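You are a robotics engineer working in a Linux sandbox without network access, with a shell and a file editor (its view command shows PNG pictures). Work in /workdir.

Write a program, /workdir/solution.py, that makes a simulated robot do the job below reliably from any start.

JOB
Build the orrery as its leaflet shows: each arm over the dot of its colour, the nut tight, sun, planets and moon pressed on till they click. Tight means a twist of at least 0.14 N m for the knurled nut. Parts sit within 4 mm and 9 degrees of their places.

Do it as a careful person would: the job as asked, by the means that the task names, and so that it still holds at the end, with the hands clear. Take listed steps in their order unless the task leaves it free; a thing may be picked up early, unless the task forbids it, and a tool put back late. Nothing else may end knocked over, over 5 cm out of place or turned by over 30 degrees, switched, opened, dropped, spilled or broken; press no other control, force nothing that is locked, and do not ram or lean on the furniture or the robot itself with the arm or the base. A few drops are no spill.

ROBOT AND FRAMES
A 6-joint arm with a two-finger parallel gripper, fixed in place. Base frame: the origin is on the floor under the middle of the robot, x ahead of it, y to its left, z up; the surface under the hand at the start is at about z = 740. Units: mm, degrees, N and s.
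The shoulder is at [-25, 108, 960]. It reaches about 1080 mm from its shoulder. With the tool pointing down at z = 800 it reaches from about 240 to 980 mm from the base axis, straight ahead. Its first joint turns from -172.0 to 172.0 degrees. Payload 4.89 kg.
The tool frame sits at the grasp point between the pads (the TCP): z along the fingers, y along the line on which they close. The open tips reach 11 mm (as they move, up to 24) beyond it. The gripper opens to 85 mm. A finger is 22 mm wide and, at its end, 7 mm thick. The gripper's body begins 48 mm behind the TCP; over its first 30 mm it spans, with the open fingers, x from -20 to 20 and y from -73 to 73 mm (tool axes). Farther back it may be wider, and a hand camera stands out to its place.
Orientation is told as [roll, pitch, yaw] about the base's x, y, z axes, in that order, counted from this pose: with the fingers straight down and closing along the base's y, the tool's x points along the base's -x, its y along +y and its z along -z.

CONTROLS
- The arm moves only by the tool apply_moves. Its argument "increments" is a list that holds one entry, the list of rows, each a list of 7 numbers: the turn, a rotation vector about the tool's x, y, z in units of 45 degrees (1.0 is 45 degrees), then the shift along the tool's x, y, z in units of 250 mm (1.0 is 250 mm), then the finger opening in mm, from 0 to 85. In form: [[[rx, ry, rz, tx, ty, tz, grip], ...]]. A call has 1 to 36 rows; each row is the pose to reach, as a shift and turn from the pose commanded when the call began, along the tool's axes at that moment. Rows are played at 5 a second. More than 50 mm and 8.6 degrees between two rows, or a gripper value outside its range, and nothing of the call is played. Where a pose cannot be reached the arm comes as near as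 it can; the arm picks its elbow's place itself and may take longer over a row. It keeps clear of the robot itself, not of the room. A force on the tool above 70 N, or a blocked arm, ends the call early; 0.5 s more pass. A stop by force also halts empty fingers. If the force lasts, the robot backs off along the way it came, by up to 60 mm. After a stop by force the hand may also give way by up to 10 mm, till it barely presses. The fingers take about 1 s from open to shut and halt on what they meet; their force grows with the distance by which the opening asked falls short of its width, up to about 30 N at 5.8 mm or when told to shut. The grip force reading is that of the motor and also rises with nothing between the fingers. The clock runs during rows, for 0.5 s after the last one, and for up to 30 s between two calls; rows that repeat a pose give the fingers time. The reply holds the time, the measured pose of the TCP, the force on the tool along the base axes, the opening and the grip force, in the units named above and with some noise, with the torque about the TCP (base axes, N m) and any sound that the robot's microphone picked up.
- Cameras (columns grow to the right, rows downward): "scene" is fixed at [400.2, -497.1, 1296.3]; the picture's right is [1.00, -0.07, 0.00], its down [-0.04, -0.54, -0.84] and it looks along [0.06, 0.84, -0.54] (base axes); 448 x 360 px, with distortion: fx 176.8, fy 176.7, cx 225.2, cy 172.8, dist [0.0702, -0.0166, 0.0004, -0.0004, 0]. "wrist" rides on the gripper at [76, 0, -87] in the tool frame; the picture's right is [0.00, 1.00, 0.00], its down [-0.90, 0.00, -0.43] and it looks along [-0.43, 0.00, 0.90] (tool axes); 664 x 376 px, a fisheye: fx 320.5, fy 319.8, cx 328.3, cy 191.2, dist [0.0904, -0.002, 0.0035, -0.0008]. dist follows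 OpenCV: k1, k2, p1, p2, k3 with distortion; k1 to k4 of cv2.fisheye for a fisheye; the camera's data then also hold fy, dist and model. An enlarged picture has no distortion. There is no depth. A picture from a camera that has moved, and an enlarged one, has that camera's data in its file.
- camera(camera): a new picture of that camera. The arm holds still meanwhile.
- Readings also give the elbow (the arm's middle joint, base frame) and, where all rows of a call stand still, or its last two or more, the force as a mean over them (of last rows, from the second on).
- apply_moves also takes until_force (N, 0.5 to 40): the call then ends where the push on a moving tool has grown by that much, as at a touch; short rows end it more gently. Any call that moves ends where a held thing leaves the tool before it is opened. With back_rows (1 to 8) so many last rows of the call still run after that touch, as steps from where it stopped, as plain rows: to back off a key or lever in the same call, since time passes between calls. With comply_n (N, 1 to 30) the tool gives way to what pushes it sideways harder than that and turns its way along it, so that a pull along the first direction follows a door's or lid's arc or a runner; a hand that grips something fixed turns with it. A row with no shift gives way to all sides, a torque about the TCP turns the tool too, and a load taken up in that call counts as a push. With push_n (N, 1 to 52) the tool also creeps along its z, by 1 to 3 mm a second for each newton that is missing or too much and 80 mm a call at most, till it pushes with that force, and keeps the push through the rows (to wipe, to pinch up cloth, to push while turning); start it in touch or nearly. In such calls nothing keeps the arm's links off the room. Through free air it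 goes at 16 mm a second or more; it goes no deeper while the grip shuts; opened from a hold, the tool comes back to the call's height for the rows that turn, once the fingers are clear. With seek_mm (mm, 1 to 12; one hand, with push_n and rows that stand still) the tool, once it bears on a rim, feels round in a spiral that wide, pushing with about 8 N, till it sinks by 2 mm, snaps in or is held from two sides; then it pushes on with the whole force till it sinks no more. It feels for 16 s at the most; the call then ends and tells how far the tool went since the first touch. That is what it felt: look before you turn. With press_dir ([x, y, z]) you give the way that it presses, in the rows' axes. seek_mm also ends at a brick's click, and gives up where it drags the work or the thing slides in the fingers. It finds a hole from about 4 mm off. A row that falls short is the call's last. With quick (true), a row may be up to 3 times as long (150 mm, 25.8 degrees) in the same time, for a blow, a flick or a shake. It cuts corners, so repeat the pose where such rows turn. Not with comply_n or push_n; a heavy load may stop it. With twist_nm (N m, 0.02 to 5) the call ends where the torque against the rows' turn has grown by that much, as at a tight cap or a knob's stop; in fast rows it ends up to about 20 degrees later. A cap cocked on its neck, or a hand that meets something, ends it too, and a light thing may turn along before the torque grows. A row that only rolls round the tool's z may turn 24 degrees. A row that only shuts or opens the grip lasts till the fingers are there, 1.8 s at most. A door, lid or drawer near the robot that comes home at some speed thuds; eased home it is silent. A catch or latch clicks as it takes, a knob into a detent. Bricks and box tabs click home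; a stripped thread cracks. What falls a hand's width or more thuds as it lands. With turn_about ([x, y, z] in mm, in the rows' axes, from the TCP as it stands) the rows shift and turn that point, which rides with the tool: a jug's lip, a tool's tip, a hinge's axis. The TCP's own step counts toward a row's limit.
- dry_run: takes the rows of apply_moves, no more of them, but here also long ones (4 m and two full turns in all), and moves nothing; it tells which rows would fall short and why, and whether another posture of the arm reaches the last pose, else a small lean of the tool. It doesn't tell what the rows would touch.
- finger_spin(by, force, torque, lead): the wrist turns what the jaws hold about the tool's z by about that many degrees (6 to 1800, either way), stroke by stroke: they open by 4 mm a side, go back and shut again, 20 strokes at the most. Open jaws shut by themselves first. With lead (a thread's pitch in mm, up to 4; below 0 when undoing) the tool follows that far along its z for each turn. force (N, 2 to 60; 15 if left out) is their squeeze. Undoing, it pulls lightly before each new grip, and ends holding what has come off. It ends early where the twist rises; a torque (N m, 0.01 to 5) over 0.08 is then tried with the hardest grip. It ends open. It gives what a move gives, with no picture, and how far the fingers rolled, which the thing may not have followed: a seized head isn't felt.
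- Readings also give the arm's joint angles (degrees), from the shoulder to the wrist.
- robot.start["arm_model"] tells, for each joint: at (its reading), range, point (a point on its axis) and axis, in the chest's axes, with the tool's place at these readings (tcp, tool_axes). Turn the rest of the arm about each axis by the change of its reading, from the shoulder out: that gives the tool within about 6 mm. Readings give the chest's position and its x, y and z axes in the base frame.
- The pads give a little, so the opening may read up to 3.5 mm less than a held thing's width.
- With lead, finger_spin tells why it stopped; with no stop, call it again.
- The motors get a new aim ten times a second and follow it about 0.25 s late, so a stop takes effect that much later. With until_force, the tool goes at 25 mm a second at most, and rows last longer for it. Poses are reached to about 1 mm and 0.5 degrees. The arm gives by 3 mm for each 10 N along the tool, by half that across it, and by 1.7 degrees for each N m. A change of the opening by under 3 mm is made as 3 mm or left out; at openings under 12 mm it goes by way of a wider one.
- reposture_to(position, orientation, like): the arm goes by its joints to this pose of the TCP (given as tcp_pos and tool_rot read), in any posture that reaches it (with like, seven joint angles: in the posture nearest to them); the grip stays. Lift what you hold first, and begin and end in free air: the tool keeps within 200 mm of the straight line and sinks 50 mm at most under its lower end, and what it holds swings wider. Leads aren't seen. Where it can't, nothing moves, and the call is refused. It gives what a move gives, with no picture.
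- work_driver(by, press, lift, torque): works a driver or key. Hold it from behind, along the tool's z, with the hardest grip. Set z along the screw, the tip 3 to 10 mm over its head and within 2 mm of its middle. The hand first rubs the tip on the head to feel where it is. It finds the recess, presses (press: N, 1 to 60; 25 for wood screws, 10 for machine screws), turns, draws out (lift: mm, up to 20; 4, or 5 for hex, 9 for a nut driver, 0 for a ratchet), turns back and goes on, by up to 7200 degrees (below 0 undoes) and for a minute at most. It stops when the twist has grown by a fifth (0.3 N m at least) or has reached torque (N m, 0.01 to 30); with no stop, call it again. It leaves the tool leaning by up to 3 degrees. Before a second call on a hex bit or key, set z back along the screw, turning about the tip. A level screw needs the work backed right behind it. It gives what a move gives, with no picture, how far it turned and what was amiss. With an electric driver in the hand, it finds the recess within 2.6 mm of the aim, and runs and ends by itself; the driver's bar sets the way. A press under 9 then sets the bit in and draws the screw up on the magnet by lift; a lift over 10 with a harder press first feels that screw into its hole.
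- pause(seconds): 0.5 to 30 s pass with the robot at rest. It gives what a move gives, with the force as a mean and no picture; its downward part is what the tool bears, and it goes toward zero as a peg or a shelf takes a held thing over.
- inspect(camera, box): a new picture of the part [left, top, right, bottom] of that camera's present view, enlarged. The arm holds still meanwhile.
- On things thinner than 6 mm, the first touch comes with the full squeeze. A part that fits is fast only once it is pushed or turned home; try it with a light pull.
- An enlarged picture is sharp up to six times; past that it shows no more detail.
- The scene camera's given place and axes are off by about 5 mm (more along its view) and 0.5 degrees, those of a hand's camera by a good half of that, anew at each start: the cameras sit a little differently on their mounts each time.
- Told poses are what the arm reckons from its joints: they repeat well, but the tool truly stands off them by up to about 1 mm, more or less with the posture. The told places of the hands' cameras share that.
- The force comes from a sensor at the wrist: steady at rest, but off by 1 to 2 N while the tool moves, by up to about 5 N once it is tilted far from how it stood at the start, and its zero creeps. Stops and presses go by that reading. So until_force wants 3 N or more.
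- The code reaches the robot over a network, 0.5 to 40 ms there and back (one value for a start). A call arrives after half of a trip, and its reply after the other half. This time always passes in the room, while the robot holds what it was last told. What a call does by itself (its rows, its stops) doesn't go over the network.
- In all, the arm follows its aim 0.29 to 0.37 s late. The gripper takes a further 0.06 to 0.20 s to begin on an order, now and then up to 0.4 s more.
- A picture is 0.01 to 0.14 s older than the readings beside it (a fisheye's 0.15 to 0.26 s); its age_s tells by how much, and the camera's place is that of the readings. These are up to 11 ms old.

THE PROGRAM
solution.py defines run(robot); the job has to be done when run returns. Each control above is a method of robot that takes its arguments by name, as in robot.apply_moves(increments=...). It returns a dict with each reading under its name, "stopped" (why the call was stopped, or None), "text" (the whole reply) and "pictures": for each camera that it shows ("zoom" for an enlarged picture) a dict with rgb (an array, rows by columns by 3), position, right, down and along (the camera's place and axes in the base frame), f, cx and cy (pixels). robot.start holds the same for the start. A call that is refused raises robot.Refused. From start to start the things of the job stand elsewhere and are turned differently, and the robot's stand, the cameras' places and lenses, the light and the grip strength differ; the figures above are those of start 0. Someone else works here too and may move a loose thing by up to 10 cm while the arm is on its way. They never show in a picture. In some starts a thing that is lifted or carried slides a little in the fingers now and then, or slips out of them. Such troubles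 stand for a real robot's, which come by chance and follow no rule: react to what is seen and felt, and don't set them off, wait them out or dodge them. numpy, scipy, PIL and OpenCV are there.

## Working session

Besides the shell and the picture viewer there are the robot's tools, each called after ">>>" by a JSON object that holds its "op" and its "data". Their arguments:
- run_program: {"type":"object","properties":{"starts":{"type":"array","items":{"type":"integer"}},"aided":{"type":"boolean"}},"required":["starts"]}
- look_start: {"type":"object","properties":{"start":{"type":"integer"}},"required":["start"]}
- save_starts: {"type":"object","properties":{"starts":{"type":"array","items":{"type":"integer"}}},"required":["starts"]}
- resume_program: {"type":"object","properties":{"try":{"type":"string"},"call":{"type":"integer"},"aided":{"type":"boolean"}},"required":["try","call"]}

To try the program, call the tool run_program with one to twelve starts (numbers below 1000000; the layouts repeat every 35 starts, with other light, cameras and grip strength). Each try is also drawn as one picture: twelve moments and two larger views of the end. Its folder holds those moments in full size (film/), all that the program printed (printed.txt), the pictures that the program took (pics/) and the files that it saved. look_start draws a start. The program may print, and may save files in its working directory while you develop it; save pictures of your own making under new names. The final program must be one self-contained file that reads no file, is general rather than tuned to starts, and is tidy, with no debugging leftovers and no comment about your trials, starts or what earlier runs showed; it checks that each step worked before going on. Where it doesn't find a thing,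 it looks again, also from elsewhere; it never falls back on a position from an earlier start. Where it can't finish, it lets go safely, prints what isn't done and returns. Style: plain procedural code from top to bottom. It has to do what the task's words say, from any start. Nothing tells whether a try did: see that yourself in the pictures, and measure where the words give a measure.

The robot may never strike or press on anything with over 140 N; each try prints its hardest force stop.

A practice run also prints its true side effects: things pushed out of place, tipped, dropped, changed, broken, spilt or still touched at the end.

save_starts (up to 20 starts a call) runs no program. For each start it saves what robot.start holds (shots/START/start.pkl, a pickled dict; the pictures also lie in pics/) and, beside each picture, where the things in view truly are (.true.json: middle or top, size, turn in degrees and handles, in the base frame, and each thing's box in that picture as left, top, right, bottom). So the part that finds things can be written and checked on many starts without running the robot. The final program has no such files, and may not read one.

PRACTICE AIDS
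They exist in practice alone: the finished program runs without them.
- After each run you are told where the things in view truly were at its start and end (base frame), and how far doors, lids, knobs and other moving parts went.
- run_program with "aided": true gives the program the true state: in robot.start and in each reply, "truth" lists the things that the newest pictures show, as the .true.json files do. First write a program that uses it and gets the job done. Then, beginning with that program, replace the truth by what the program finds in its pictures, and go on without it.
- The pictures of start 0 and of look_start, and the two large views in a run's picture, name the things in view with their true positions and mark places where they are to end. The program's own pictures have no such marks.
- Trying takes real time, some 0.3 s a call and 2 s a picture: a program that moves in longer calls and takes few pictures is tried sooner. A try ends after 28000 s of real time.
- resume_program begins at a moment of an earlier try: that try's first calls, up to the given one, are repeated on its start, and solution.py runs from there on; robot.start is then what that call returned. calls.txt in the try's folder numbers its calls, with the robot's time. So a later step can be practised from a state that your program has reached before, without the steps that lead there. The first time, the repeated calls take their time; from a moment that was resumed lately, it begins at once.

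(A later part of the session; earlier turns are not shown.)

```bash
cd /workdir && cat src/e_fit.py src/f_base.py
```

```text
# ---------------------------------------------------------------- fitting outlines to pictures
# An outline is an array of rows [x, y, z, tx, ty, tz, shown]: points on an edge, its direction there,
# and 0 where the thing itself hides the point.

def across(axis):
    """Two unit vectors square to axis and to each other."""
    first = unit(np.cross(axis, [0.31, 0.93, 0.17]))
    return first, np.cross(unit(axis), first)


def circle(centre, radius, axis=UP, count=40):
    u, v = across(axis)
    a = np.linspace(0, 2 * np.pi, count, endpoint=False)[:, None]
    return np.hstack([centre + radius * (np.cos(a) * u + np.sin(a) * v), np.cos(a) * v - np.sin(a) * u, np.ones_like(a)])


def line(a, b, count=8):
    return np.hstack([np.linspace(a, b, count), np.tile([*unit(np.subtract(b, a)), 1.0], (count, 1))])


def hexagon(centre, flats, count=5):
    corners = centre + heading(30 + 60.0 * np.arange(7)) * flats / np.sqrt(3)
    return np.vstack([line(a + (b - a) * 0.15, a + (b - a) * 0.85, count) for a, b in zip(corners, corners[1:])])


def placed(outline, at, axes):
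    return np.hstack([outline[:, :3] @ axes.T + at, outline[:, 3:6] @ axes.T, outline[:, 6:]])


def ball_rim(centre, radius, eye, count=48):
    back = radius / length(eye - centre)
    return circle(centre + (eye - centre) * back ** 2, radius * np.sqrt(1 - back ** 2), eye - centre, count)


def rod_sides(a, b, radius, eye, count=8):
    side = unit(np.cross(b - a, eye - a)) * radius
    return np.vstack([line(a + side, b + side, count), line(a - side, b - side, count)])


def colours(view):
    """The picture in Lab, lightly smoothed."""
    if not hasattr(view, "lab"):
        view.lab = cv2.cvtColor(cv2.GaussianBlur(view.rgb.astype(np.float32) / 255, (0, 0), 1.0), cv2.COLOR_RGB2Lab)
    return view.lab


def outline_pixels(view, outline):
    """Where an outline falls in a picture, and its normals there."""
    pixels = project(view, outline[..., :3])
    along = unit(project(view, outline[..., :3] + 0.05 * outline[..., 3:6]) - pixels)
    return pixels, along[..., ::-1] * [1, -1]


def usable(view, outline, pixels):
    return (outline[..., 6] > 0) & shown(view, pixels)


def edge_score(view, outline, spread=1.5):
    """How well outlines (the last two axes) lie on edges of the picture, from 0 to 1."""
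    lab = colours(view)
    pixels, normals = outline_pixels(view, outline)
    over = length(sample(lab, pixels + spread * normals) - sample(lab, pixels - spread * normals))
    sideways = spread * normals[..., ::-1] * [1, -1]
    along = length(sample(lab, pixels + sideways) - sample(lab, pixels - sideways))
    strength = np.maximum(over - along - 0.5, 0)
    seen = usable(view, outline, pixels)
    return (seen * strength / (strength + 4)).sum(-1) / np.maximum(seen.sum(-1), 0.5 * outline[..., 6].sum(-1) + 1)


def best_shift(view, outline, reach, step=0.5):
    """The level shift of at most reach that lays an outline best on the picture's edges, and its score."""
    grid = np.mgrid[-reach:reach + 1e-6:step, -reach:reach + 1e-6:step].reshape(2, -1).T
    shifts = np.pad(grid[length(grid) <= reach], ((0, 0), (0, 5)))
    spread = max(1.5, 0.7 * step * view.focal[0] / length(outline[0, :3] - view.eye))
    scores = edge_score(view, outline + shifts[:, None], spread)
    return shifts[scores.argmax(), :3], scores.max()


def find_edges(view, outline, reach):
    """For each point of an outline, the clearest edge within reach (mm) along its normal."""
    pixels, normals = outline_pixels(view, outline)
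    scale = length(outline[:, :3] - view.eye).mean() / view.focal[0]
    steps = np.linspace(-1, 1, 25) * max(reach / scale, 2.5)
    places = pixels[:, None] + normals[:, None] * steps[:, None]
    lab = colours(view)
    slope = length(sample(lab, places + normals[:, None]) - sample(lab, places - normals[:, None]))
    peaks = (slope[:, 1:-1] >= slope[:, :-2]) & (slope[:, 1:-1] > slope[:, 2:])
    merit = peaks * np.sqrt(slope[:, 1:-1]) * (1 - 0.6 * np.linspace(-1, 1, 23) ** 2)
    best, rows = merit.argmax(1) + 1, np.arange(len(pixels))
    before, peak, after = (slope[rows, best + i] for i in (-1, 0, 1))
    offset = steps[best] + (steps[1] - steps[0]) * np.clip(0.5 * (after - before) / (2 * peak - before - after + 1e-6), -1, 1)
    weight = (merit.max(1) > 0) * usable(view, outline, pixels) * np.clip((peak - 1.2) / 4, 0, 1)
    return Record(pixels=pixels + normals * offset[:, None], normals=normals, weight=weight, scale=scale,
                  seen=usable(view, outline, pixels))


def fit_outline(views, outline_of, guess, reaches=(1.2, 0.6, 0.4), doubt=5.0):
    """Moves the parameters of outline_of(parameters, view) till it lies on the pictures' edges.

    doubt tells how far each parameter may be from the guess. Gives the parameters and the share
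    of the outline that then lies on an edge.
    """
    guess = values = np.array(guess, float)
    for reach in reaches:
        found = [find_edges(view, outline_of(values, view), reach) for view in views]

        def gaps(x):
            return [((project(view, outline_of(x, view)[:, :3]) - edges.pixels) * edges.normals).sum(1) * edges.scale
                    for view, edges in zip(views, found)]

        weight = np.concatenate([edges.weight for edges in found])
        values = least_squares(lambda x: np.r_[np.concatenate(gaps(x)) * weight, 0.15 * (x - guess) / doubt],
                               values, loss="cauchy", f_scale=0.3 * reach, max_nfev=12).x
    seen = np.concatenate([edges.seen for edges in found])
    near = np.abs(np.concatenate(gaps(values))) < max(0.25, 0.8 * found[0].scale)
    return values, (near & (weight > 0.25)).sum() / max(seen.sum(), 0.3 * len(seen))


def hand_boxes(width):
    """The hand as boxes in its own axes, for the finger on the +y side and the middle: (low, high) corners."""
    half, tip = width / 2, tip_reach(width)
    return [([-11, half, tip - 38], [11, half + 7.5, tip]),
            ([-11, half + 7, tip - 38], [11, half + 12, tip - 14]),
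            ([-14, half - 1, tip - 52], [14, half + 30, tip - 36]),
            ([-20, min(half, 8), -80], [20, half + 16, tip - 50 if width < 30 else -48]),
            ([-20, half - 2, -50], [20, half + 16, tip - 38])]


def finger_mask(view):
    """Where the fingers are in a picture."""
    if not hasattr(view, "fingers"):
        view.fingers = np.zeros(view.rgb.shape[:2], np.uint8)
        for mirror in ([1, 1, 1], [1, -1, 1]):
            for low, high in hand_boxes(view.width):
                corners = np.array(np.meshgrid(*zip(np.array(low) - 0.7, np.array(high) + 0.7))).reshape(3, -1).T
                pixels = project(view, view.p + (corners * mirror) @ view.R.T)
                cv2.fillConvexPoly(view.fingers, cv2.convexHull(np.clip(pixels, -9000, 9000).astype(np.int32)), 1)
    return view.fingers


def shown(view, pixels, margin=3):
    """Which pixels lie in the picture and clear of the fingers."""
    return in_picture(view, pixels, margin) & (sample(finger_mask(view), pixels) == 0)


def level_grid(corner, count, step, z):
    """Points of a square grid; x grows along a row and y from row to row."""
    y, x = np.mgrid[:count, :count] * step
    return np.stack([x + corner[0], y + corner[1], np.full(x.shape, float(z))], -1)


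def disc(radius):
    size = 2 * int(round(radius)) + 1
    return cv2.getStructuringElement(cv2.MORPH_ELLIPSE, (size, size))


def from_above(view, image, grid):
    """An image of the view laid out on a level grid, and which points of the grid the view shows."""
    pixels = project(view, grid).astype(np.float32)
    blur = 0.45 * length(grid[0, 1] - grid[0, 0]) * view.focal[0] / (view.eye[2] - grid[0, 0, 2])
    if blur > 1:
        image = cv2.GaussianBlur(image, (0, 0), blur)
    free = cv2.remap(1 - finger_mask(view), pixels, None, cv2.INTER_NEAREST)
    return cv2.remap(image, pixels, None, cv2.INTER_LINEAR, borderMode=cv2.BORDER_REPLICATE), free.astype(np.float32)


def outline_maps(views, grid, outlines):
    """For each flat outline, how well the views show it about each point of a level grid."""
    step = length(grid[0, 1] - grid[0, 0])
    edges, count = 0, 0
    for view in views:
        lab, free = from_above(view, colours(view), grid)
        dx, dy = cv2.Sobel(lab, -1, 1, 0) / 4, cv2.Sobel(lab, -1, 0, 1) / 4
        power = (dx ** 2 + dy ** 2).sum(-1)
        free = cv2.erode(free, disc(2))
        edges = edges + np.dstack([(dx ** 2 - dy ** 2).sum(-1), (2 * dx * dy).sum(-1)]) * (free / (power + 150))[..., None]
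        count = count + free
    edges = edges / np.maximum(count, 1)[..., None]
    maps = []
    for outline in outlines:
        half = int(np.abs(outline[:, :2]).max() / step) + 2
        kernel = np.zeros((2 * half + 1, 2 * half + 1, 2), np.float32)
        column, row = (outline[:, :2] / step + half).round().astype(int).T
        tx, ty = outline[:, 3:5].T
        np.add.at(kernel, (row, column), np.stack([ty ** 2 - tx ** 2, -2 * tx * ty], -1) / len(outline))
        maps.append(sum(cv2.filter2D(edges[..., i], -1, kernel[..., i]) for i in (0, 1)))
    return np.array(maps)


def peaks(scores, grid, count, least):
    """The best points of a map, with their scores."""
    rows, columns = np.nonzero((scores >= cv2.dilate(scores, disc(7))) & (scores > least))
    best = np.argsort(-scores[rows, columns])[:count]
    return [(grid[rows[i], columns[i]], scores[rows[i], columns[i]]) for i in best]


# ---------------------------------------------------------------- colours

HUES = {"red": (-10, 20, 0.5), "purple": (52, 30, 0.22), "blue": (128, 32, 0.18), "green": (-140, 27, 0.28),
        "orange": (-51, 15, 0.6), "yellow": (-84, 15, 0.65), "brass": (-72, 32, 0.45)}
WHITE_TINT = np.array([-0.25, 0.2])


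def log_colours(view):
    logs = np.log(cv2.GaussianBlur(view.rgb.astype(np.float32), (0, 0), 0.8) + 6)
    return np.dstack([logs[..., 0] - logs[..., 1], logs[..., 2] - logs[..., 1], logs.mean(-1)])


def tints(view):
    """For each pixel: how much redder, bluer and brighter it is than the table (logarithms)."""
    if not hasattr(view, "tint"):
        view.tint = log_colours(view) - state.wood
        wood = (length(view.tint[..., :2]) < 0.05) & (np.abs(view.tint[..., 2]) < 0.6)
        if wood.mean() > 0.12:
            view.tint[..., 2] -= np.median(view.tint[wood, 2])
    return view.tint


def likeness(tint, colour):
    """How much tints look like a colour, from 0 to 1."""
    off = tint[..., :2] - WHITE_TINT
    if colour in ("black", "white"):
        shade = -0.35 - tint[..., 2] if colour == "black" else tint[..., 2] - 0.3
        return (np.clip(shade / 0.25, 0, 1) * np.clip((0.42 - length(off)) / 0.12, 0, 1)).astype(np.float32)
    hue, spread, least = HUES[colour]
    wrong = np.abs(wrapped(np.degrees(np.arctan2(off[..., 1], off[..., 0])) - hue))
    return (np.clip((length(off) - least) / 0.15, 0, 1) * np.clip((spread - wrong) / 8, 0, 1)).astype(np.float32)


def tints_at(views, points):
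    """The tints of points in all views that show them."""
    return np.vstack([sample(tints(view), pixels)[shown(view, pixels)]
                      for view in views for pixels in [project(view, points)]])


def colour_costs(samples):
    """For each colour of the arms, how badly it fits tints of which glare may have paled many."""
    off = samples[:, :2] - WHITE_TINT
    off = np.median(off[length(off) >= np.quantile(length(off), 0.5)], 0)
    return np.array([length(off) * 2.5 if colour == "black"
                     else abs(wrapped(bearing(off) - HUES[colour][0])) / 25 + 4 * max(0.0, HUES[colour][2] - length(off))
                     for colour in ARMS])


# ---------------------------------------------------------------- the base and the camera's mount

def dial_outline(place, view=None):
    """The six dots of a dial at place = (x, y, yaw)."""
    return np.vstack([circle(at_height(place, DIAL) + heading(place[2] + 60 * k) * DOT_CIRCLE, DOT_RADIUS, count=24)
                      for k in range(6)])


def fit_dial(view, place, reach):
    shift, _ = best_shift(view, dial_outline(place), reach, 1.0)
    return fit_outline([view], dial_outline, [*(place[:2] + shift[:2]), place[2]], (2.0, 1.0, 0.6), doubt=10.0)


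def spot_dial(view, middle, radius):
    """The place of the dial within radius of middle, if the view shows it."""
    grid = level_grid(middle[:2] - radius, int(radius / 0.75), 1.5, DIAL)
    yaws = np.arange(0.0, 60.0, 4.0)
    maps = outline_maps([view], grid, [dial_outline([0, 0, yaw]) for yaw in yaws])
    for point, _ in peaks(maps.max(0), grid, 3, 0.15):
        column, row = ((point - grid[0, 0])[:2] / 1.5).round().astype(int)
        place, quality = fit_dial(view, np.r_[point[:2], yaws[maps[:, row, column].argmax()]], 2)
        if quality > 0.55:
            return place
    return None


def dot_costs(views, place):
    """For each dot of a dial, how badly each colour fits it."""
    dots = at_height(place, DIAL) + heading(place[2] + 60 * np.arange(6)) * DOT_CIRCLE
    samples = [tints_at(views, circle(dot, 5.0, count=12)[:, :3]) for dot in dots]
    return [np.minimum(colour_costs(one), 4.0) if len(one) else np.zeros(6) for one in samples]


def read_dots(views, place):
    """The bearing of each colour's dot, counted from the dial's yaw."""
    return {list(ARMS)[colour]: 60.0 * k for k, colour in zip(*linear_sum_assignment(dot_costs(views, place)))}


def fit_mount(views, places):
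    """How the camera sits on its mount, from views of the dial from several sides."""
    found = [find_edges(view, dial_outline(place), 0.6) for view, place in zip(views, places)]

    def gaps(x):
        outline = dial_outline(x[:3])[:, :3]
        for view in views:
            remount(view, x[3:])
        return np.concatenate([((project(view, outline) - edges.pixels) * edges.normals).sum(1) * edges.scale * edges.weight
                               for view, edges in zip(views, found)] + [x[3:6] / 30, x[6:] / 3])

    fit = least_squares(gaps, np.r_[places[-1], state.mount], loss="soft_l1", f_scale=0.2)
    return fit.x[:3], fit.x[3:], np.sqrt(np.mean(gaps(fit.x) ** 2))
```

```bash
cd /workdir && cat src/g_parts.py src/h_map.py
```

```text
# ---------------------------------------------------------------- the parts
# A ring (gear, arm, nut) is at the middle of its underside, a sphere at the middle of its ball.
# Its axes have z upwards as it is mounted, and x along an arm's bar or towards a flat of the hole.

def drum(radius, low, high, x=0.0):
    """Points on an upright cylinder."""
    flat = np.mgrid[-radius:radius:2.0, -radius:radius:2.0, 0:1].reshape(3, -1).T
    rim = heading(np.linspace(0, 360, int(3 * radius) + 3)) * radius
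    return [x, 0, 0] + np.vstack([flat[length(flat) < radius] + UP * z for z in (low, high)]
                                 + [rim + UP * z for z in np.linspace(low, high, int((high - low) / 6) + 2)])


def globe(radius, count):
    """Points on a ball."""
    z = np.linspace(-1, 1, count)[:, None]
    return radius * (heading(137.508 * np.arange(count)) * np.sqrt(1 - z ** 2) + UP * z)


def make_arm(colour):
    reach, height = ARMS[colour]
    posts = [reach] + [MOON_POST] * (colour == "blue")
    shape = [drum(HUB_RADIUS, 0, 12), drum(11, 0, 7, reach)] + [drum(6, 0, height, x) for x in posts]
    shape += [drum(4, 0, BAR_HEIGHT, x) for x in np.arange(15, posts[-1], 5.0)]
    return Record(name=colour + " arm", kind="arm", colour=colour, width=2 * HUB_RADIUS, height=12.0,
                  reach=reach, posts=posts, shape=np.vstack(shape))


def make_sphere(name):
    colour, radius = SPHERES[name]
    stem, sleeve, brim = radius + SLEEVE, 8.0 if name == "sun" else 6.0, 20.0 if colour == "purple" else 0.0
    shape = [globe(0.96 * radius, int(4 * radius ** 2)), drum(sleeve, -stem, -radius), drum(max(brim, 1.0), -0.8, 0.8)]
    return Record(name=name, kind="sphere", colour=colour, width=2 * max(radius, brim), radius=radius, stem=stem,
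                  sleeve=sleeve, brim=brim, shape=np.vstack(shape))


def make_parts():
    """The parts by name, in the order in which they are mounted."""
    rings = [Record(name="gear", kind="gear", width=54.0, height=10.0, shape=np.vstack([drum(27, 0, 6), drum(13, 0, 10)])),
             *map(make_arm, ARMS), Record(name="nut", kind="nut", width=27.0, height=12.0, shape=drum(13.5, 0, 12))]
    for i, ring in enumerate(rings):
        ring.seat = SEAT + sum(below.height for below in rings[:i])
    parts = rings + [make_sphere(name) for name in SPHERES]
    for part in parts:
        part.at, part.axes, part.mounted, part.failed = None, np.eye(3), False, []
    return {part.name: part for part in parts}


def cloud(part, at, axes):
    return part.shape @ axes.T + at


def mounted_pose(part):
    """Where a part belongs on the orrery."""
    if part.kind != "sphere":
        return at_height(state.base, part.seat), turn(UP, state.base[2] + (state.dots[part.colour] if part.kind == "arm" else 0))
    return pin_place(part) + UP * (part.stem - PIN_LENGTH), np.eye(3)


def pin_place(part):
    """The top of the pin that takes a sphere."""
    if part.name == "sun":
        return at_height(state.base, THREAD_TOP)
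    colour, out = ("blue", MOON_POST) if part.name == "moon" else (part.colour, ARMS[part.colour][0])
    return at_height(state.base, PIN_TOP) + heading(state.base[2] + state.dots[colour]) * out


def tilt_of(part):
    return angle_between(part.axes[:, 2], UP)


def top_outline(part):
    """The edges of a ring's upper face, in its own axes."""
    top = UP * part.height
    if part.kind == "nut":
        return np.vstack([circle(top, 12.5), circle(top, 3.3, count=24)])
    return np.vstack([circle(top, HUB_RADIUS), hexagon(top, HOLE_FLATS)])


def bar_outline(part, far):
    return np.vstack([line([17, side, BAR_HEIGHT], [far, side, BAR_HEIGHT], 10) for side in (-4, 4)])


def sphere_outline(part, at, axis, eye):
    """The ball's rim (48 points), then the edges of the sleeve and of the planet's ring, as seen from eye."""
    end = at - axis * part.stem
    mouth = np.vstack([circle(end, part.sleeve, axis, 20), circle(end, part.sleeve - 4, axis, 8)])
    if (eye - end) @ axis > 0:
        mouth[:, 6] = (mouth[:, :3] - end) @ (eye - end) > 0
        mouth[20:, 6] = 0
    outline = np.vstack([ball_rim(at, part.radius, eye), mouth,
                         rod_sides(end + axis * 0.7, end + axis * 8, part.sleeve, eye)])
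    if part.brim:
        face = axis * np.sign((eye - at) @ axis) * 0.8
        crossing = eye + (outline[:, :3] - eye) * (((at - eye) @ axis) / ((outline[:, :3] - eye) @ axis))[:, None]
        outline[((outline[:, :3] - at) @ face < 0) & (length(crossing - at) < part.brim + 0.5), 6] = 0
        outline = np.vstack([outline, circle(at + face, part.brim, axis, 48)])
    sight = unit(outline[48:, :3] - eye)
    behind = (length(np.cross(sight, at - eye)) < part.radius + 0.4) & (length(outline[48:, :3] - eye) > length(at - eye))
    outline[48:][behind, 6] = 0
    return outline


def part_outline(part, at, axes, eye):
    if part.kind == "sphere":
        return sphere_outline(part, at, axes[:, 2], eye)
    return placed(top_outline(part), at, axes)


def fit_part(views, part, at, axes, doubt, reaches=(1.5, 0.9, 0.5, 0.35), frame=np.eye(3)):
    """Fits a part's pose to pictures. doubt is for three shifts and three turns in the given frame."""
    def pose(x):
        return at + frame @ x[:3], Rotation.from_rotvec(frame @ x[3:], degrees=True).as_matrix() @ axes

    x, quality = fit_outline(views, lambda x, view: part_outline(part, *pose(x), view.eye), np.zeros(6), reaches,
                             np.array(doubt))
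    return *pose(x), quality


def sleeve_foot(part, at, tilt):
    """The height of the lowest point of a sphere's sleeve."""
    return at[2] - part.stem * np.cos(np.radians(tilt)) - part.sleeve * np.sin(np.radians(tilt))


def fit_sphere(views, part, at):
    """The pose of a sphere whose ball is near at, and how well the views bear it out."""
    def evidence(at, axes):
        foot = sleeve_foot(part, at, angle_between(axes[:, :, 2], UP)) - TABLE
        total = 10 * np.minimum(foot + 1.5, 0) - 1.5 * np.clip(foot, 0, 4)
        for view in views:
            outlines = np.array([sphere_outline(part, at, one[:, 2], view.eye)[48:] for one in axes])
            total += (edge_score(view, outlines, view.focal[0] / 600) - 0.25) * outlines[..., 6].sum(-1)
            sleeves = at - axes[:, None, :, 2] * (part.radius + np.array([3.0, 5.0, 7.0]))[:, None]
            brass = likeness(sample(tints(view), project(view, sleeves)), "brass").mean(1)
            total += (brass - 0.5) * outlines[:, 28:44, 6].sum(-1) / 2
        return total

    at, _ = fit_outline(views, lambda x, view: ball_rim(x, part.radius, view.eye), at, (3.5, 2.0, 1.0, 0.5), 10.0)
    lying = np.array([turn(UP, yaw) @ turn([0, 1, 0], tilt) for tilt in (45, 58, 68, 77, 86, 97, 109) for yaw in range(0, 360, 6)])
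    fits = [fit_part(views, part, at, np.eye(3), [3, 3, 3, 0.01, 0.01, 0.01])]
    fits += [fit_part(views, part, at, lying[i], [2, 2, 2, 4, 4, 6], (1.0, 0.6, 0.35))
             for i in np.argsort(-evidence(at, lying))[:4]]
    merits = [evidence(at, axes[None])[0] + 60 * quality + 6 * (i == 0) for i, (at, axes, quality) in enumerate(fits)]
    return fits[int(np.argmax(merits))]


def fit_ring(views, part, at, yaw):
    """The pose of a ring that lies flat near at, and how well the views bear it out."""
    def outline_of(x, view):
        bar = [bar_outline(part, part.reach - 13)] if part.kind == "arm" else []
        return placed(np.vstack([top_outline(part)] + bar), x[:3], turn(UP, x[3]))

    at = at + best_shift(views[0], placed(top_outline(part)[:40], at, np.eye(3)), 2.5)[0]
    if part.kind == "gear":
        yaw = max(np.arange(0.0, 60.0, 3.0), key=lambda a: sum(edge_score(view, outline_of([*at, a], view)) for view in views))
    x, quality = fit_outline(views, outline_of, [*at, yaw], (1.5, 0.9, 0.5, 0.35), np.array([4, 4, 1.0, 5]))
    return x[:3], turn(UP, x[3]), quality


def arm_direction(views, part, at):
    """The bearing at which the views show this arm's bar leaving a hub at this place, and how clearly."""
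    shape = np.vstack([bar_outline(part, part.reach - 13), circle([part.reach, 0, 5.0], 11.0, count=14)])
    yaws = np.arange(0.0, 360.0, 1.0)
    outlines = np.array([placed(shape, at, turn(UP, yaw)) for yaw in yaws])
    scores = np.array([edge_score(view, outlines, max(1.5, view.focal[0] / 350)) for view in views])
    scores = np.sort(scores, 0)[-3:].mean(0)
    yaw = yaws[scores.argmax()]
    paint = tints_at(views, at + UP * BAR_HEIGHT + heading(yaw) * np.linspace(20, part.reach - 15, 12)[:, None])
    costs = colour_costs(paint) if len(paint) else np.full(6, 9.0)
    return yaw, scores.max() * (list(ARMS)[costs.argmin()] == part.colour)


def look_alikes(part):
    """Places on other parts and on the dial that could be taken for this part."""
    places = []
    for other in state.parts.values():
        if other is not part and other.at is not None and other.kind != "sphere":
            spots = [0] + (other.posts if other.kind == "arm" else [])
            places += [other.at + other.axes[:, 0] * out for out in spots
                       if part.kind != "sphere" or other.kind == "arm"]
    if part.kind == "sphere" and part.colour in state.dots:
        places.append(dot_place(part.colour))
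    if part.colour == "yellow" if part.kind == "sphere" else True:
        places.append(at_height(state.base, DIAL))
    return np.array([place[:2] for place in places] + [[1e6, 1e6]])


def dot_place(colour):
    return at_height(state.base, DIAL) + heading(state.base[2] + state.dots[colour]) * DOT_CIRCLE


def ball_map(views, grid, part):
    """How much each point of a grid looks like the middle of the part's ball."""
    step = length(grid[0, 1] - grid[0, 0])
    half = int((1.25 * part.radius + 5) / step)
    out = length(np.mgrid[-half:half + 1, -half:half + 1].T) * step
    inner, outer = out < part.radius - 1, (out > 1.25 * part.radius + 1) & (out < half * step)
    kernel = (inner / inner.sum() - 1.3 * outer / outer.sum()).astype(np.float32)
    total, count = 0, 0
    for view in views:
        like, free = from_above(view, likeness(tints(view), part.colour), grid)
        free = cv2.erode(free, disc(0.7 * part.radius / step))
        total, count = total + free * cv2.filter2D(like, -1, kernel), count + free
    return total / (count + 0.3)


def sightings(views, part, middle, radius):
    """Places within about radius of middle where the views may show a part, the likeliest first."""
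    def grid_at(z, step):
        return level_grid(middle[:2] - radius, int(2 * radius / step), step, z)

    found = []
    if part.kind == "sphere":
        for z in TABLE + 0.9 * part.radius + np.array([0, 11, 23]):
            grid = grid_at(z, 1.0 if radius < 200 else 2.0)
            found += [(at, score, 0.0) for at, score in peaks(ball_map(views, grid, part), grid, 8, 0.2)]
    else:
        grid = grid_at(TABLE + part.height, 1.0)
        outer, inner = {"gear": (26.0, 6.5), "arm": (HUB_RADIUS, 6.5), "nut": (12.7, 3.3)}[part.kind]
        maps = outline_maps(views, grid, [circle(np.zeros(3), r, count=64) for r in (outer, inner)])
        for at, score in peaks(np.sqrt(np.maximum(maps, 0.02).prod(0)), grid, 14, 0.17):
            at = at_height(at, TABLE)
            yaw, clear = arm_direction(views, part, at) if part.kind == "arm" else (0.0, 1.0)
            found += [(at, score * clear, yaw)] * bool(clear > 0.25)
    taken, best = look_alikes(part), []
    for at, score, yaw in sorted(found, key=lambda sighting: -sighting[1]):
        if length(taken - at[:2]).min() > 11:
            best.append(Record(at=at, yaw=yaw, score=score))
            taken = np.vstack([taken, at[:2]])
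    return best


# ---------------------------------------------------------------- what stands in the way
# Maps hold, for each cell of the table, the height of what stands there, or 0.

CELL, MAP_CELLS = 2.0, 720
LEVELS = np.array([0, 4, 9, 14, 20, 26, 33, 41, 50, 60, 72, 86, 100, 115, 130, 150, 180, 220, 260, 300.0])
BASE_SHAPE = np.vstack([drum(78, TABLE, DIAL), drum(20, DIAL, SEAT), drum(3, SEAT, THREAD_TOP)])


def cells(points):
    index = np.clip(((points[..., :2] - state.corner) / CELL + 0.5).astype(int), 0, MAP_CELLS - 1)
    return index[..., 1], index[..., 0]


def cells_behind(view, labels):
    """For each level and cell, the label of the pixel that lies in line with it."""
    pixels = project(view, level_grid(view.eye[:2] - 900, 900, CELL, TABLE)).astype(np.float32)
    flat = cv2.remap(labels.astype(np.uint8), pixels, None, cv2.INTER_NEAREST)
    covered = []
    for scale in (view.eye[2] - TABLE) / (view.eye[2] - TABLE - LEVELS):
        offset = ((state.corner - view.eye[:2]) * scale + 900) / CELL
        covered.append(cv2.warpAffine(flat, np.c_[np.eye(2) * scale, offset], (MAP_CELLS, MAP_CELLS),
                                      flags=cv2.INTER_NEAREST | cv2.WARP_INVERSE_MAP))
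    return np.array(covered)


def map_clutter(views):
    """Maps the bare table, and how high things may stand: as high as few views see past them to the table or a board."""
    state.corner = state.base[:2] - MAP_CELLS * CELL / 2
    empty, seen = 0, 0
    for view in views:
        tint, clear = tints(view), cv2.dilate(finger_mask(view), disc(6)) == 0
        table = (length(tint[..., :2]) < 0.085) & (tint[..., 2] > -0.75) & (tint[..., 2] < 0.42)
        board = (length((tint[..., :2] - [-0.06, -0.18]) / [0.2, 0.135]) < 1) & (tint[..., 2] > -0.8)
        table = cv2.morphologyEx(table.astype(np.uint8), cv2.MORPH_OPEN, disc(view.focal[0] / 90))
        board = cv2.morphologyEx(board.astype(np.uint8), cv2.MORPH_OPEN, disc(view.focal[0] / 45))
        behind = cells_behind(view, clear * (1 + np.where(table, 2, board)))
        empty = empty + (behind >= np.where(LEVELS < 14, 3, 2)[:, None, None]).astype(np.uint8)
        seen = seen + (behind > 0).astype(np.uint8)
    solid = empty < np.where(LEVELS < 14, 0.2, 0.4)[:, None, None] * seen
    heights = LEVELS[np.cumprod(solid[:-1], 0).sum(0)].astype(np.float32)
    heights = np.minimum(heights, 150 + CELL * cv2.distanceTransform((heights > 50).astype(np.uint8), cv2.DIST_L2, 3))
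    heights = np.maximum(heights, cv2.morphologyEx(heights * (heights > 50), cv2.MORPH_CLOSE, disc(5)))
    state.clutter = (TABLE + heights) * (heights > 0)
    state.table = empty[0] > 0.4 * seen[0]
    forget_clutter(BASE_SHAPE + at_height(state.base, 0))


def forget_clutter(points):
    """Takes a thing whose place is known off the map of the clutter."""
    under = np.zeros(state.clutter.shape, np.uint8)
    under[cells(points)] = 1
    under = cv2.dilate(under, disc(2)) > 0
    state.clutter[under], state.table[under] = 0, True


def height_map(without=None, built=()):
    """The clutter, the base and the parts, but for one; those in built are taken as mounted."""
    heights = state.clutter.copy()
    clouds = [BASE_SHAPE + at_height(state.base, 0)]
    for part in state.parts.values():
        if part is not without and (part.mounted or part.name in built):
            clouds.append(cloud(part, *mounted_pose(part)))
        elif part is not without and part is not state.held and part.at is not None:
            clouds.append(cloud(part, part.at, part.axes))
    points = np.vstack(clouds)
    np.maximum.at(heights, cells(points), points[:, 2])
    return heights


def widened(heights, margin):
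    grown = cv2.dilate(heights, disc(margin / CELL))
    return grown + 0.7 * margin * (grown > 0)


def obstacles(without=None, built=()):
    """Height maps with ever wider margins, each with what it costs to touch it."""
    heights = height_map(without, built)
    return [(10.0, np.maximum(widened(heights, 1.5), TABLE + 0.9)), (3.0, widened(heights, 4.0)),
            (1.0, widened(heights, 8.0)), (0.4, widened(heights, 16.0))]


def box_points(low, high, step):
    counts = (np.subtract(high, low) / step).astype(int) + 2
    points = np.stack(np.meshgrid(*map(np.linspace, low, high, counts)), -1).reshape(-1, 3)
    return points[np.any((points == low) | (points == high), 1)]


@lru_cache
def hand_shape(*widths):
    """Points on the hand in its own axes, with the fingers at each of these openings."""
    half = [box_points(low, high, 4.0 if i < 2 else 7.0) for width in widths for i, (low, high) in enumerate(hand_boxes(width))]
    half += [box_points([-22, 0, -88], [22, 56 + max(widths) / 4, -48], 7.0),
             box_points([40, 0, -124], [103, 17, -80], 7.0), box_points([-61, 0, -124], [-38, 18, -80], 7.0)]
    half = np.vstack(half)
    return np.vstack([half, half * [1, -1, 1], drum(43, -200, -86)[::7]])


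LINK_SHAPE = globe(60.0, 24)


def crowding(maps, p, R, body):
    """How near the arm and the points of body (in the tool's axes) come to things; 10 or more is a touch."""
    chain = posture(p, R).chain
    links = np.linspace(chain[:-1], chain[1:], 5).reshape(-1, 1, 3) + LINK_SHAPE
    points = np.vstack([p + body @ R.T, links.reshape(-1, 3)])
    where, cost = cells(points), 0.0
    for weight, heights in maps:
        depth = np.clip(heights[where] - points[:, 2], 0, 40)
        cost += weight * (min(depth.max() * 3, 1) + depth.sum() / 2000)
    return cost


def free_spots(part, room):
    """Places of bare table with room for a part, well within reach and clear of the finished orrery, the nearest first."""
    orrery = np.vstack([cloud(other, *mounted_pose(other)) for other in state.parts.values()])
    taken = np.zeros(state.clutter.shape, np.uint8)
    taken[cells(orrery)] = 1
    bare = state.table & (height_map(part) == 0) & (cv2.dilate(taken, disc(45 / CELL)) == 0)
    free = CELL * cv2.distanceTransform(bare.astype(np.uint8), cv2.DIST_L2, 5)[::6, ::6]
    grid = level_grid(state.corner, MAP_CELLS, CELL, TABLE)[::6, ::6]
    reach, aside = length((grid - state.arm.origin)[..., :2]), length(grid[..., :2] - state.base[:2])
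    points = grid[(free > room) & (reach > 400) & (reach < 860) & (aside > 170) & (aside < 450)]
    spots = []
    while len(points) and len(spots) < 30:
        spots.append(points[(length(points[:, :2] - part.at[:2]) + length(points[:, :2] - state.base[:2])).argmin()])
        points = points[length(points - spots[-1]) > 40]
    return spots
```

```bash
cd /workdir && cat src/i_move.py src/j_find.py
```

```text
# ---------------------------------------------------------------- moving about
# A hold is the pose of a held part in the tool's axes.

def held_pose():
    return state.p + state.R @ state.hold[0], state.R @ state.hold[1]


def pose_for(hold, at, axes):
    """The tool's pose that gives a part, held so, this pose."""
    R = axes @ hold[1].T
    return at - R @ hold[0], R


def pan_of(point):
    return bearing(point - state.arm.origin)


def within_reach(p, R):
    """Whether the tool can come down to a pose from above."""
    return reachable(p, R, 10) and reachable(at_height(p, max(p[2] + 50, TABLE + 170)), R, 6)


def cruising_heights():
    """A map of how low the hand may pass. It leaves room for things that have been moved since they were seen."""
    spread = 270 if any(part.mounted for part in state.parts.values() if part.kind == "arm") else 130
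    floor = np.full(state.clutter.shape, TABLE + 105, np.float32)
    row, column = cells(state.base)
    cv2.circle(floor, (int(column), int(row)), int(spread / CELL), float(THREAD_TOP + 12), -1)
    return np.maximum(widened(height_map(), 22), floor)


def way_over(heights, body, p0, R0, p1, R1):
    """Poses that take body over a map from one pose to another, or to straight above it."""
    poses = straight_way(p0, R0, at_height(p1, p0[2]), R1, 32)
    z = np.array([p[2] + (heights[cells(points)] - points[:, 2]).max() for p, R in poses for points in [p + body @ R.T]])
    z[0], z[-1] = max(z[0], p0[2]), max(z[-1], p1[2])
    z = np.minimum(np.maximum.accumulate(z), np.maximum.accumulate(z[::-1])[::-1])
    rows = np.arange(len(z))
    z = (z - 30 * np.abs(rows - rows[:, None])).max(1)
    way = straight_way(p0, R0, at_height(p0, z[0]), R0, 25)[1:] if z[0] > p0[2] + 0.5 else []
    way += [(at_height(p, height), R) for (p, R), height in zip(poses[1:], z[1:])]
    return way


def fly(p, R):
    """Takes the hand over all that is in the way to a pose, or to straight above it."""
    heights, body = cruising_heights(), hand_shape(round(state.width), round(state.width if state.held else state.grip))
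    if state.held:
        body = np.vstack([body, cloud(state.held, *state.hold)])
    way = way_over(heights, body, *state.aim, p, R)
    if not all(reachable(*pose, 1) for pose in way):
        pan = pan_of((p + state.p) / 2)
        way = way_over(heights, body, *state.aim, at_height(state.arm.origin + heading(pan) * 620, 960), tool_frame(pan))
        way += way_over(heights, body, *way[-1], p, R)
        if not all(reachable(*pose, 1) for pose in way):
            raise Trouble("the arm cannot get there")
    if not follow(way):
        raise Trouble("the arm was stopped on its way")


def approach(p, R):
    """Flies to above a pose and comes down to it, stopping at a touch."""
    fly(p, R)
    if state.p[2] > p[2] + 2:
        move(p, R, step=10, until_force=5)
    if length(state.p - p) > 2.5:
        raise Trouble("the hand met something on its way down")


# ---------------------------------------------------------------- finding things

SURVEY_HEIGHT = TABLE + 380.0


def survey_pose(pan, outer=False):
    radius, spin, lean = (800, 150, 22) if outer else (420, 0, 5)
    R = tool_frame(pan + spin, lean)
    return at_height(state.arm.origin + heading(pan) * radius, SURVEY_HEIGHT + 90) - R @ state.lens.eye, R


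def rise_to_survey():
    """Takes the hand up, drawing it in first where it is far out."""
    if not reachable(at_height(state.p, SURVEY_HEIGHT), state.R):
        pan = pan_of(state.p)
        fly(at_height(state.arm.origin + heading(pan) * 600, 960), tool_frame(pan))
    move(at_height(state.p, max(state.p[2], SURVEY_HEIGHT)))


def calibrate(place):
    """Looks at the dial from several sides for its place and the camera's mount. Tells whether the views agree."""
    point, views, places = at_height(place, DIAL), [], []
    for yaw, lean, distance, raised in ((0, -5, 400, 0), (-110, 0, 290, 0), (0, -5, 290, 0), (110, 0, 290, 0), (60, 0, 300, 20)):
        pose = viewing_pose(point, distance, pan_of(point) + yaw, lean, raised)
        if reachable(*pose) and move(*pose):
            views.append(close_view(point, 80))
            place, quality = fit_dial(views[-1], place, 12)
            places.append(place)
            if quality < 0.5:
                return False
    place, mount, error = fit_mount(views, places)
    print('calibrate', place, mount, error) #dbg
    if error < 0.35:
        state.base, state.mount, state.dots = place, mount, read_dots(views, place)
    return error < 0.35


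def find_base():
    rise_to_survey()
    first = pan_of(state.p)
    for offset in (0, 0, 30, 60, 20, -20, -50, -80, -40, 0):
        move(*survey_pose(np.clip(first + offset, -120, 120)))
        view = wide_view()
        place = spot_dial(view, on_level(view, view.centre, DIAL), 480)
        if place is not None:
            pixels = project(view, np.vstack([circle(at_height(place, TABLE), r)[:, :3] for r in (110, 140, 170, 200)]))
            state.wood = np.median(sample(log_colours(view), pixels)[shown(view, pixels)], 0)
            if calibrate(place):
                return
            rise_to_survey()
    raise Trouble("the orrery's base is not to be seen")


def check_base(view):
    """Takes the base's place from a close view of its dial; if it is not there, looks for it round about."""
    place, quality = fit_dial(view, state.base, 3)
    note('dial', [view], lambda v: dial_outline(place), quality, place - state.base) #dbg
    if quality > 0.4:
        state.base = place
        return
    middle = at_height(state.base, DIAL)
    for yaw, distance in ((0, 400), (70, 400), (-70, 450)):
        approach(*viewing_pose(middle, distance, pan_of(middle) + yaw, 10, 8))
        place = spot_dial(close_view(middle, 190), middle, 140)
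        if place is not None:
            point = at_height(place, DIAL)
            approach(*viewing_pose(point, 320, pan_of(point), 0, 15))
            view = close_view(point, 75)
            place, quality = fit_dial(view, place, 4)
            if quality > 0.4:
                place[2] += turn_of_dial(view, place)
                state.base = place
                forget_clutter(BASE_SHAPE + at_height(place, 0))
                raise Trouble("the base has been moved")
    raise Trouble("the base is not where it was")


def turn_of_dial(view, place):
    """The multiple of 60 degrees to add to a dial's yaw for its dots to have their colours."""
    costs = dot_costs([view], place)
    return 60.0 * np.argmin([sum(costs[(k + round(state.dots[colour] / 60)) % 6][i] for i, colour in enumerate(ARMS))
                             for k in range(6)])


def likely_places(part):
    """Where the survey may show a part, the likeliest first. Places amid tall things count less."""
    low = cv2.dilate((state.table | ((state.clutter > 0) & (state.clutter < TABLE + 20))).astype(np.uint8), disc(7))
    found = sightings(state.survey, part, state.base, 580)
    return sorted(found, key=lambda sighting: -sighting.score * (1.0 if low[cells(sighting.at)] else 0.3))


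def survey():
    """Pictures the whole table from above, maps it and notes roughly where the loose parts are."""
    rise_to_survey()
    pan, wide, state.survey = pan_of(at_height(state.base, DIAL)), [], []
    for outer, offsets in ((False, (44, 22, 0, -22, -44)), (True, (-30, -15, 0, 15, 30))):
        for offset in offsets:
            move(*survey_pose(pan + offset, outer))
            wide.append(wide_view())
            state.survey.append(as_view(state.robot.inspect(camera="wrist", box=[158, 0, 498, 340])["pictures"]["zoom"]))
    map_clutter(wide + state.survey)
    loose = [part for part in state.parts.values() if not part.mounted]
    for part in loose:
        part.at = None
    for part in loose:
        for sighting in likely_places(part)[:1]:
            part.at, part.axes = sighting.at, turn(UP, sighting.yaw)
        print('survey', part.name, part.at) #dbg
    for part in state.parts.values():
        if part.mounted or (part.at is not None and part.kind != "sphere"):
            forget_clutter(cloud(part, part.at, part.axes))
    move(*survey_pose(pan))


def look_at(point, radius, without=None):
    """Enlarged pictures of a place from two sides that nothing hides it from."""
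    maps, options, views = obstacles(without), [], []
    for yaw in pan_of(point) + np.arange(-135, 136, 22.5):
        for lean in (0, 10, -12, -24):
            for farther in (0, 70):
                p, R = viewing_pose(point, 250 + 0.7 * radius + farther, yaw, lean)
                if within_reach(p, R):
                    sight = unit(camera_at(p, R).eye - point)
                    ray = point + sight * np.arange(16, 200, 4.0)[:, None]
                    hidden = (maps[1][1][cells(ray)] > ray[:, 2]).sum()
                    cost = 3 * crowding(maps, p, R, hand_shape(round(state.grip))) + min(hidden, 6) + 0.03 * abs(lean) + farther / 100
                    options.append(Record(pose=(p, R), sight=sight, cost=cost, roll=posture(p, R).joints[5]))
    while options and len(views) < 2:
        roll = posture(*state.aim).joints[5]
        best = min(options, key=lambda option: option.cost + abs(option.roll - roll) / 300)
        approach(*best.pose)
        views.append(close_view(point, radius))
        for option in options:
            option.cost += 0.3 * max(0.0, 34 - angle_between(option.sight, best.sight))
    return views


def look_for(part, at, axes):
    """Looks closely for a part near this pose, and notes its pose if it is there."""
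    out = part.reach / 2 if part.kind == "arm" else 0.0
    middle, radius = at + axes[:, 0] * out, 50 + 0.8 * out
    views = look_at(at_height(middle, max(at[2], TABLE) + 6), radius, part)
    for sighting in sightings(views, part, middle, radius)[:2] if views else []:
        fit = fit_sphere(views, part, sighting.at) if part.kind == "sphere" else fit_ring(views, part, sighting.at, sighting.yaw)
        note(part.name, views, lambda v: part_outline(part, fit[0], fit[1], v.eye), fit[2], fit[0], angle_between(fit[1][:, 2], UP)) #dbg
        if fit[2] > 0.58:
            part.at, part.axes = fit[:2]
            forget_clutter(cloud(part, part.at, part.axes))
            return True
    note(part.name + ' not there', views, None, at) #dbg
    return False


def locate(part):
    """Finds a loose part: where it was last seen, round about there, or anywhere on the table."""
    if part.at is not None:
        last = part.at
        if look_for(part, last, part.axes):
            return
        part.at = None
        radius = 170 + 0.5 * getattr(part, "reach", 0)
        views = look_at(at_height(last, TABLE + 10), radius)
        if views and any(look_for(part, one.at, turn(UP, one.yaw)) for one in sightings(views, part, last, radius)[:2]):
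            return
    for fresh in (False, True):
        if fresh:
            survey()
            part.at = None
        if any(look_for(part, one.at, turn(UP, one.yaw)) for one in likely_places(part)[:2 + 2 * fresh]):
            return
    raise Trouble(f"the {part.name} is not to be seen")


def see_held():
    """Measures from a picture how the held part sits in the fingers."""
    part = state.held
    at, axes = held_pose()
    view = close_view(at + axes[:, 2] * (part.height if part.kind != "sphere" else -3), 33)
    aside = unit(np.cross(at - view.eye, state.R[:, 1]))
    starts = [(at + aside * shift, turn(state.R[:, 1], angle) @ axes)
              for shift in np.arange(-10, 10.1, 1.0) for angle in (0, -10, 10, -20, 20, -30, 30)]
    scores = edge_score(view, np.array([part_outline(part, *start, view.eye) for start in starts]), 5.0)
    fits = [fit_part([view], part, *start, [3, 0.5, 3, 4, 12, 6], frame=state.R) for start in ((at, axes), starts[scores.argmax()])]
    at, axes, quality = fits[int(fits[1][2] > fits[0][2] + 0.05)]
    note('held', [view], lambda v: part_outline(part, at, axes, v.eye), quality, state.R.T @ (at - held_pose()[0]), Rotation.from_matrix(state.R.T @ axes @ state.hold[1].T).as_rotvec(degrees=True)) #dbg
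    if quality < 0.45:
        raise Trouble(f"the {part.name} does not sit in the fingers as it should")
    state.hold = state.R.T @ (at - state.p), state.R.T @ axes
```

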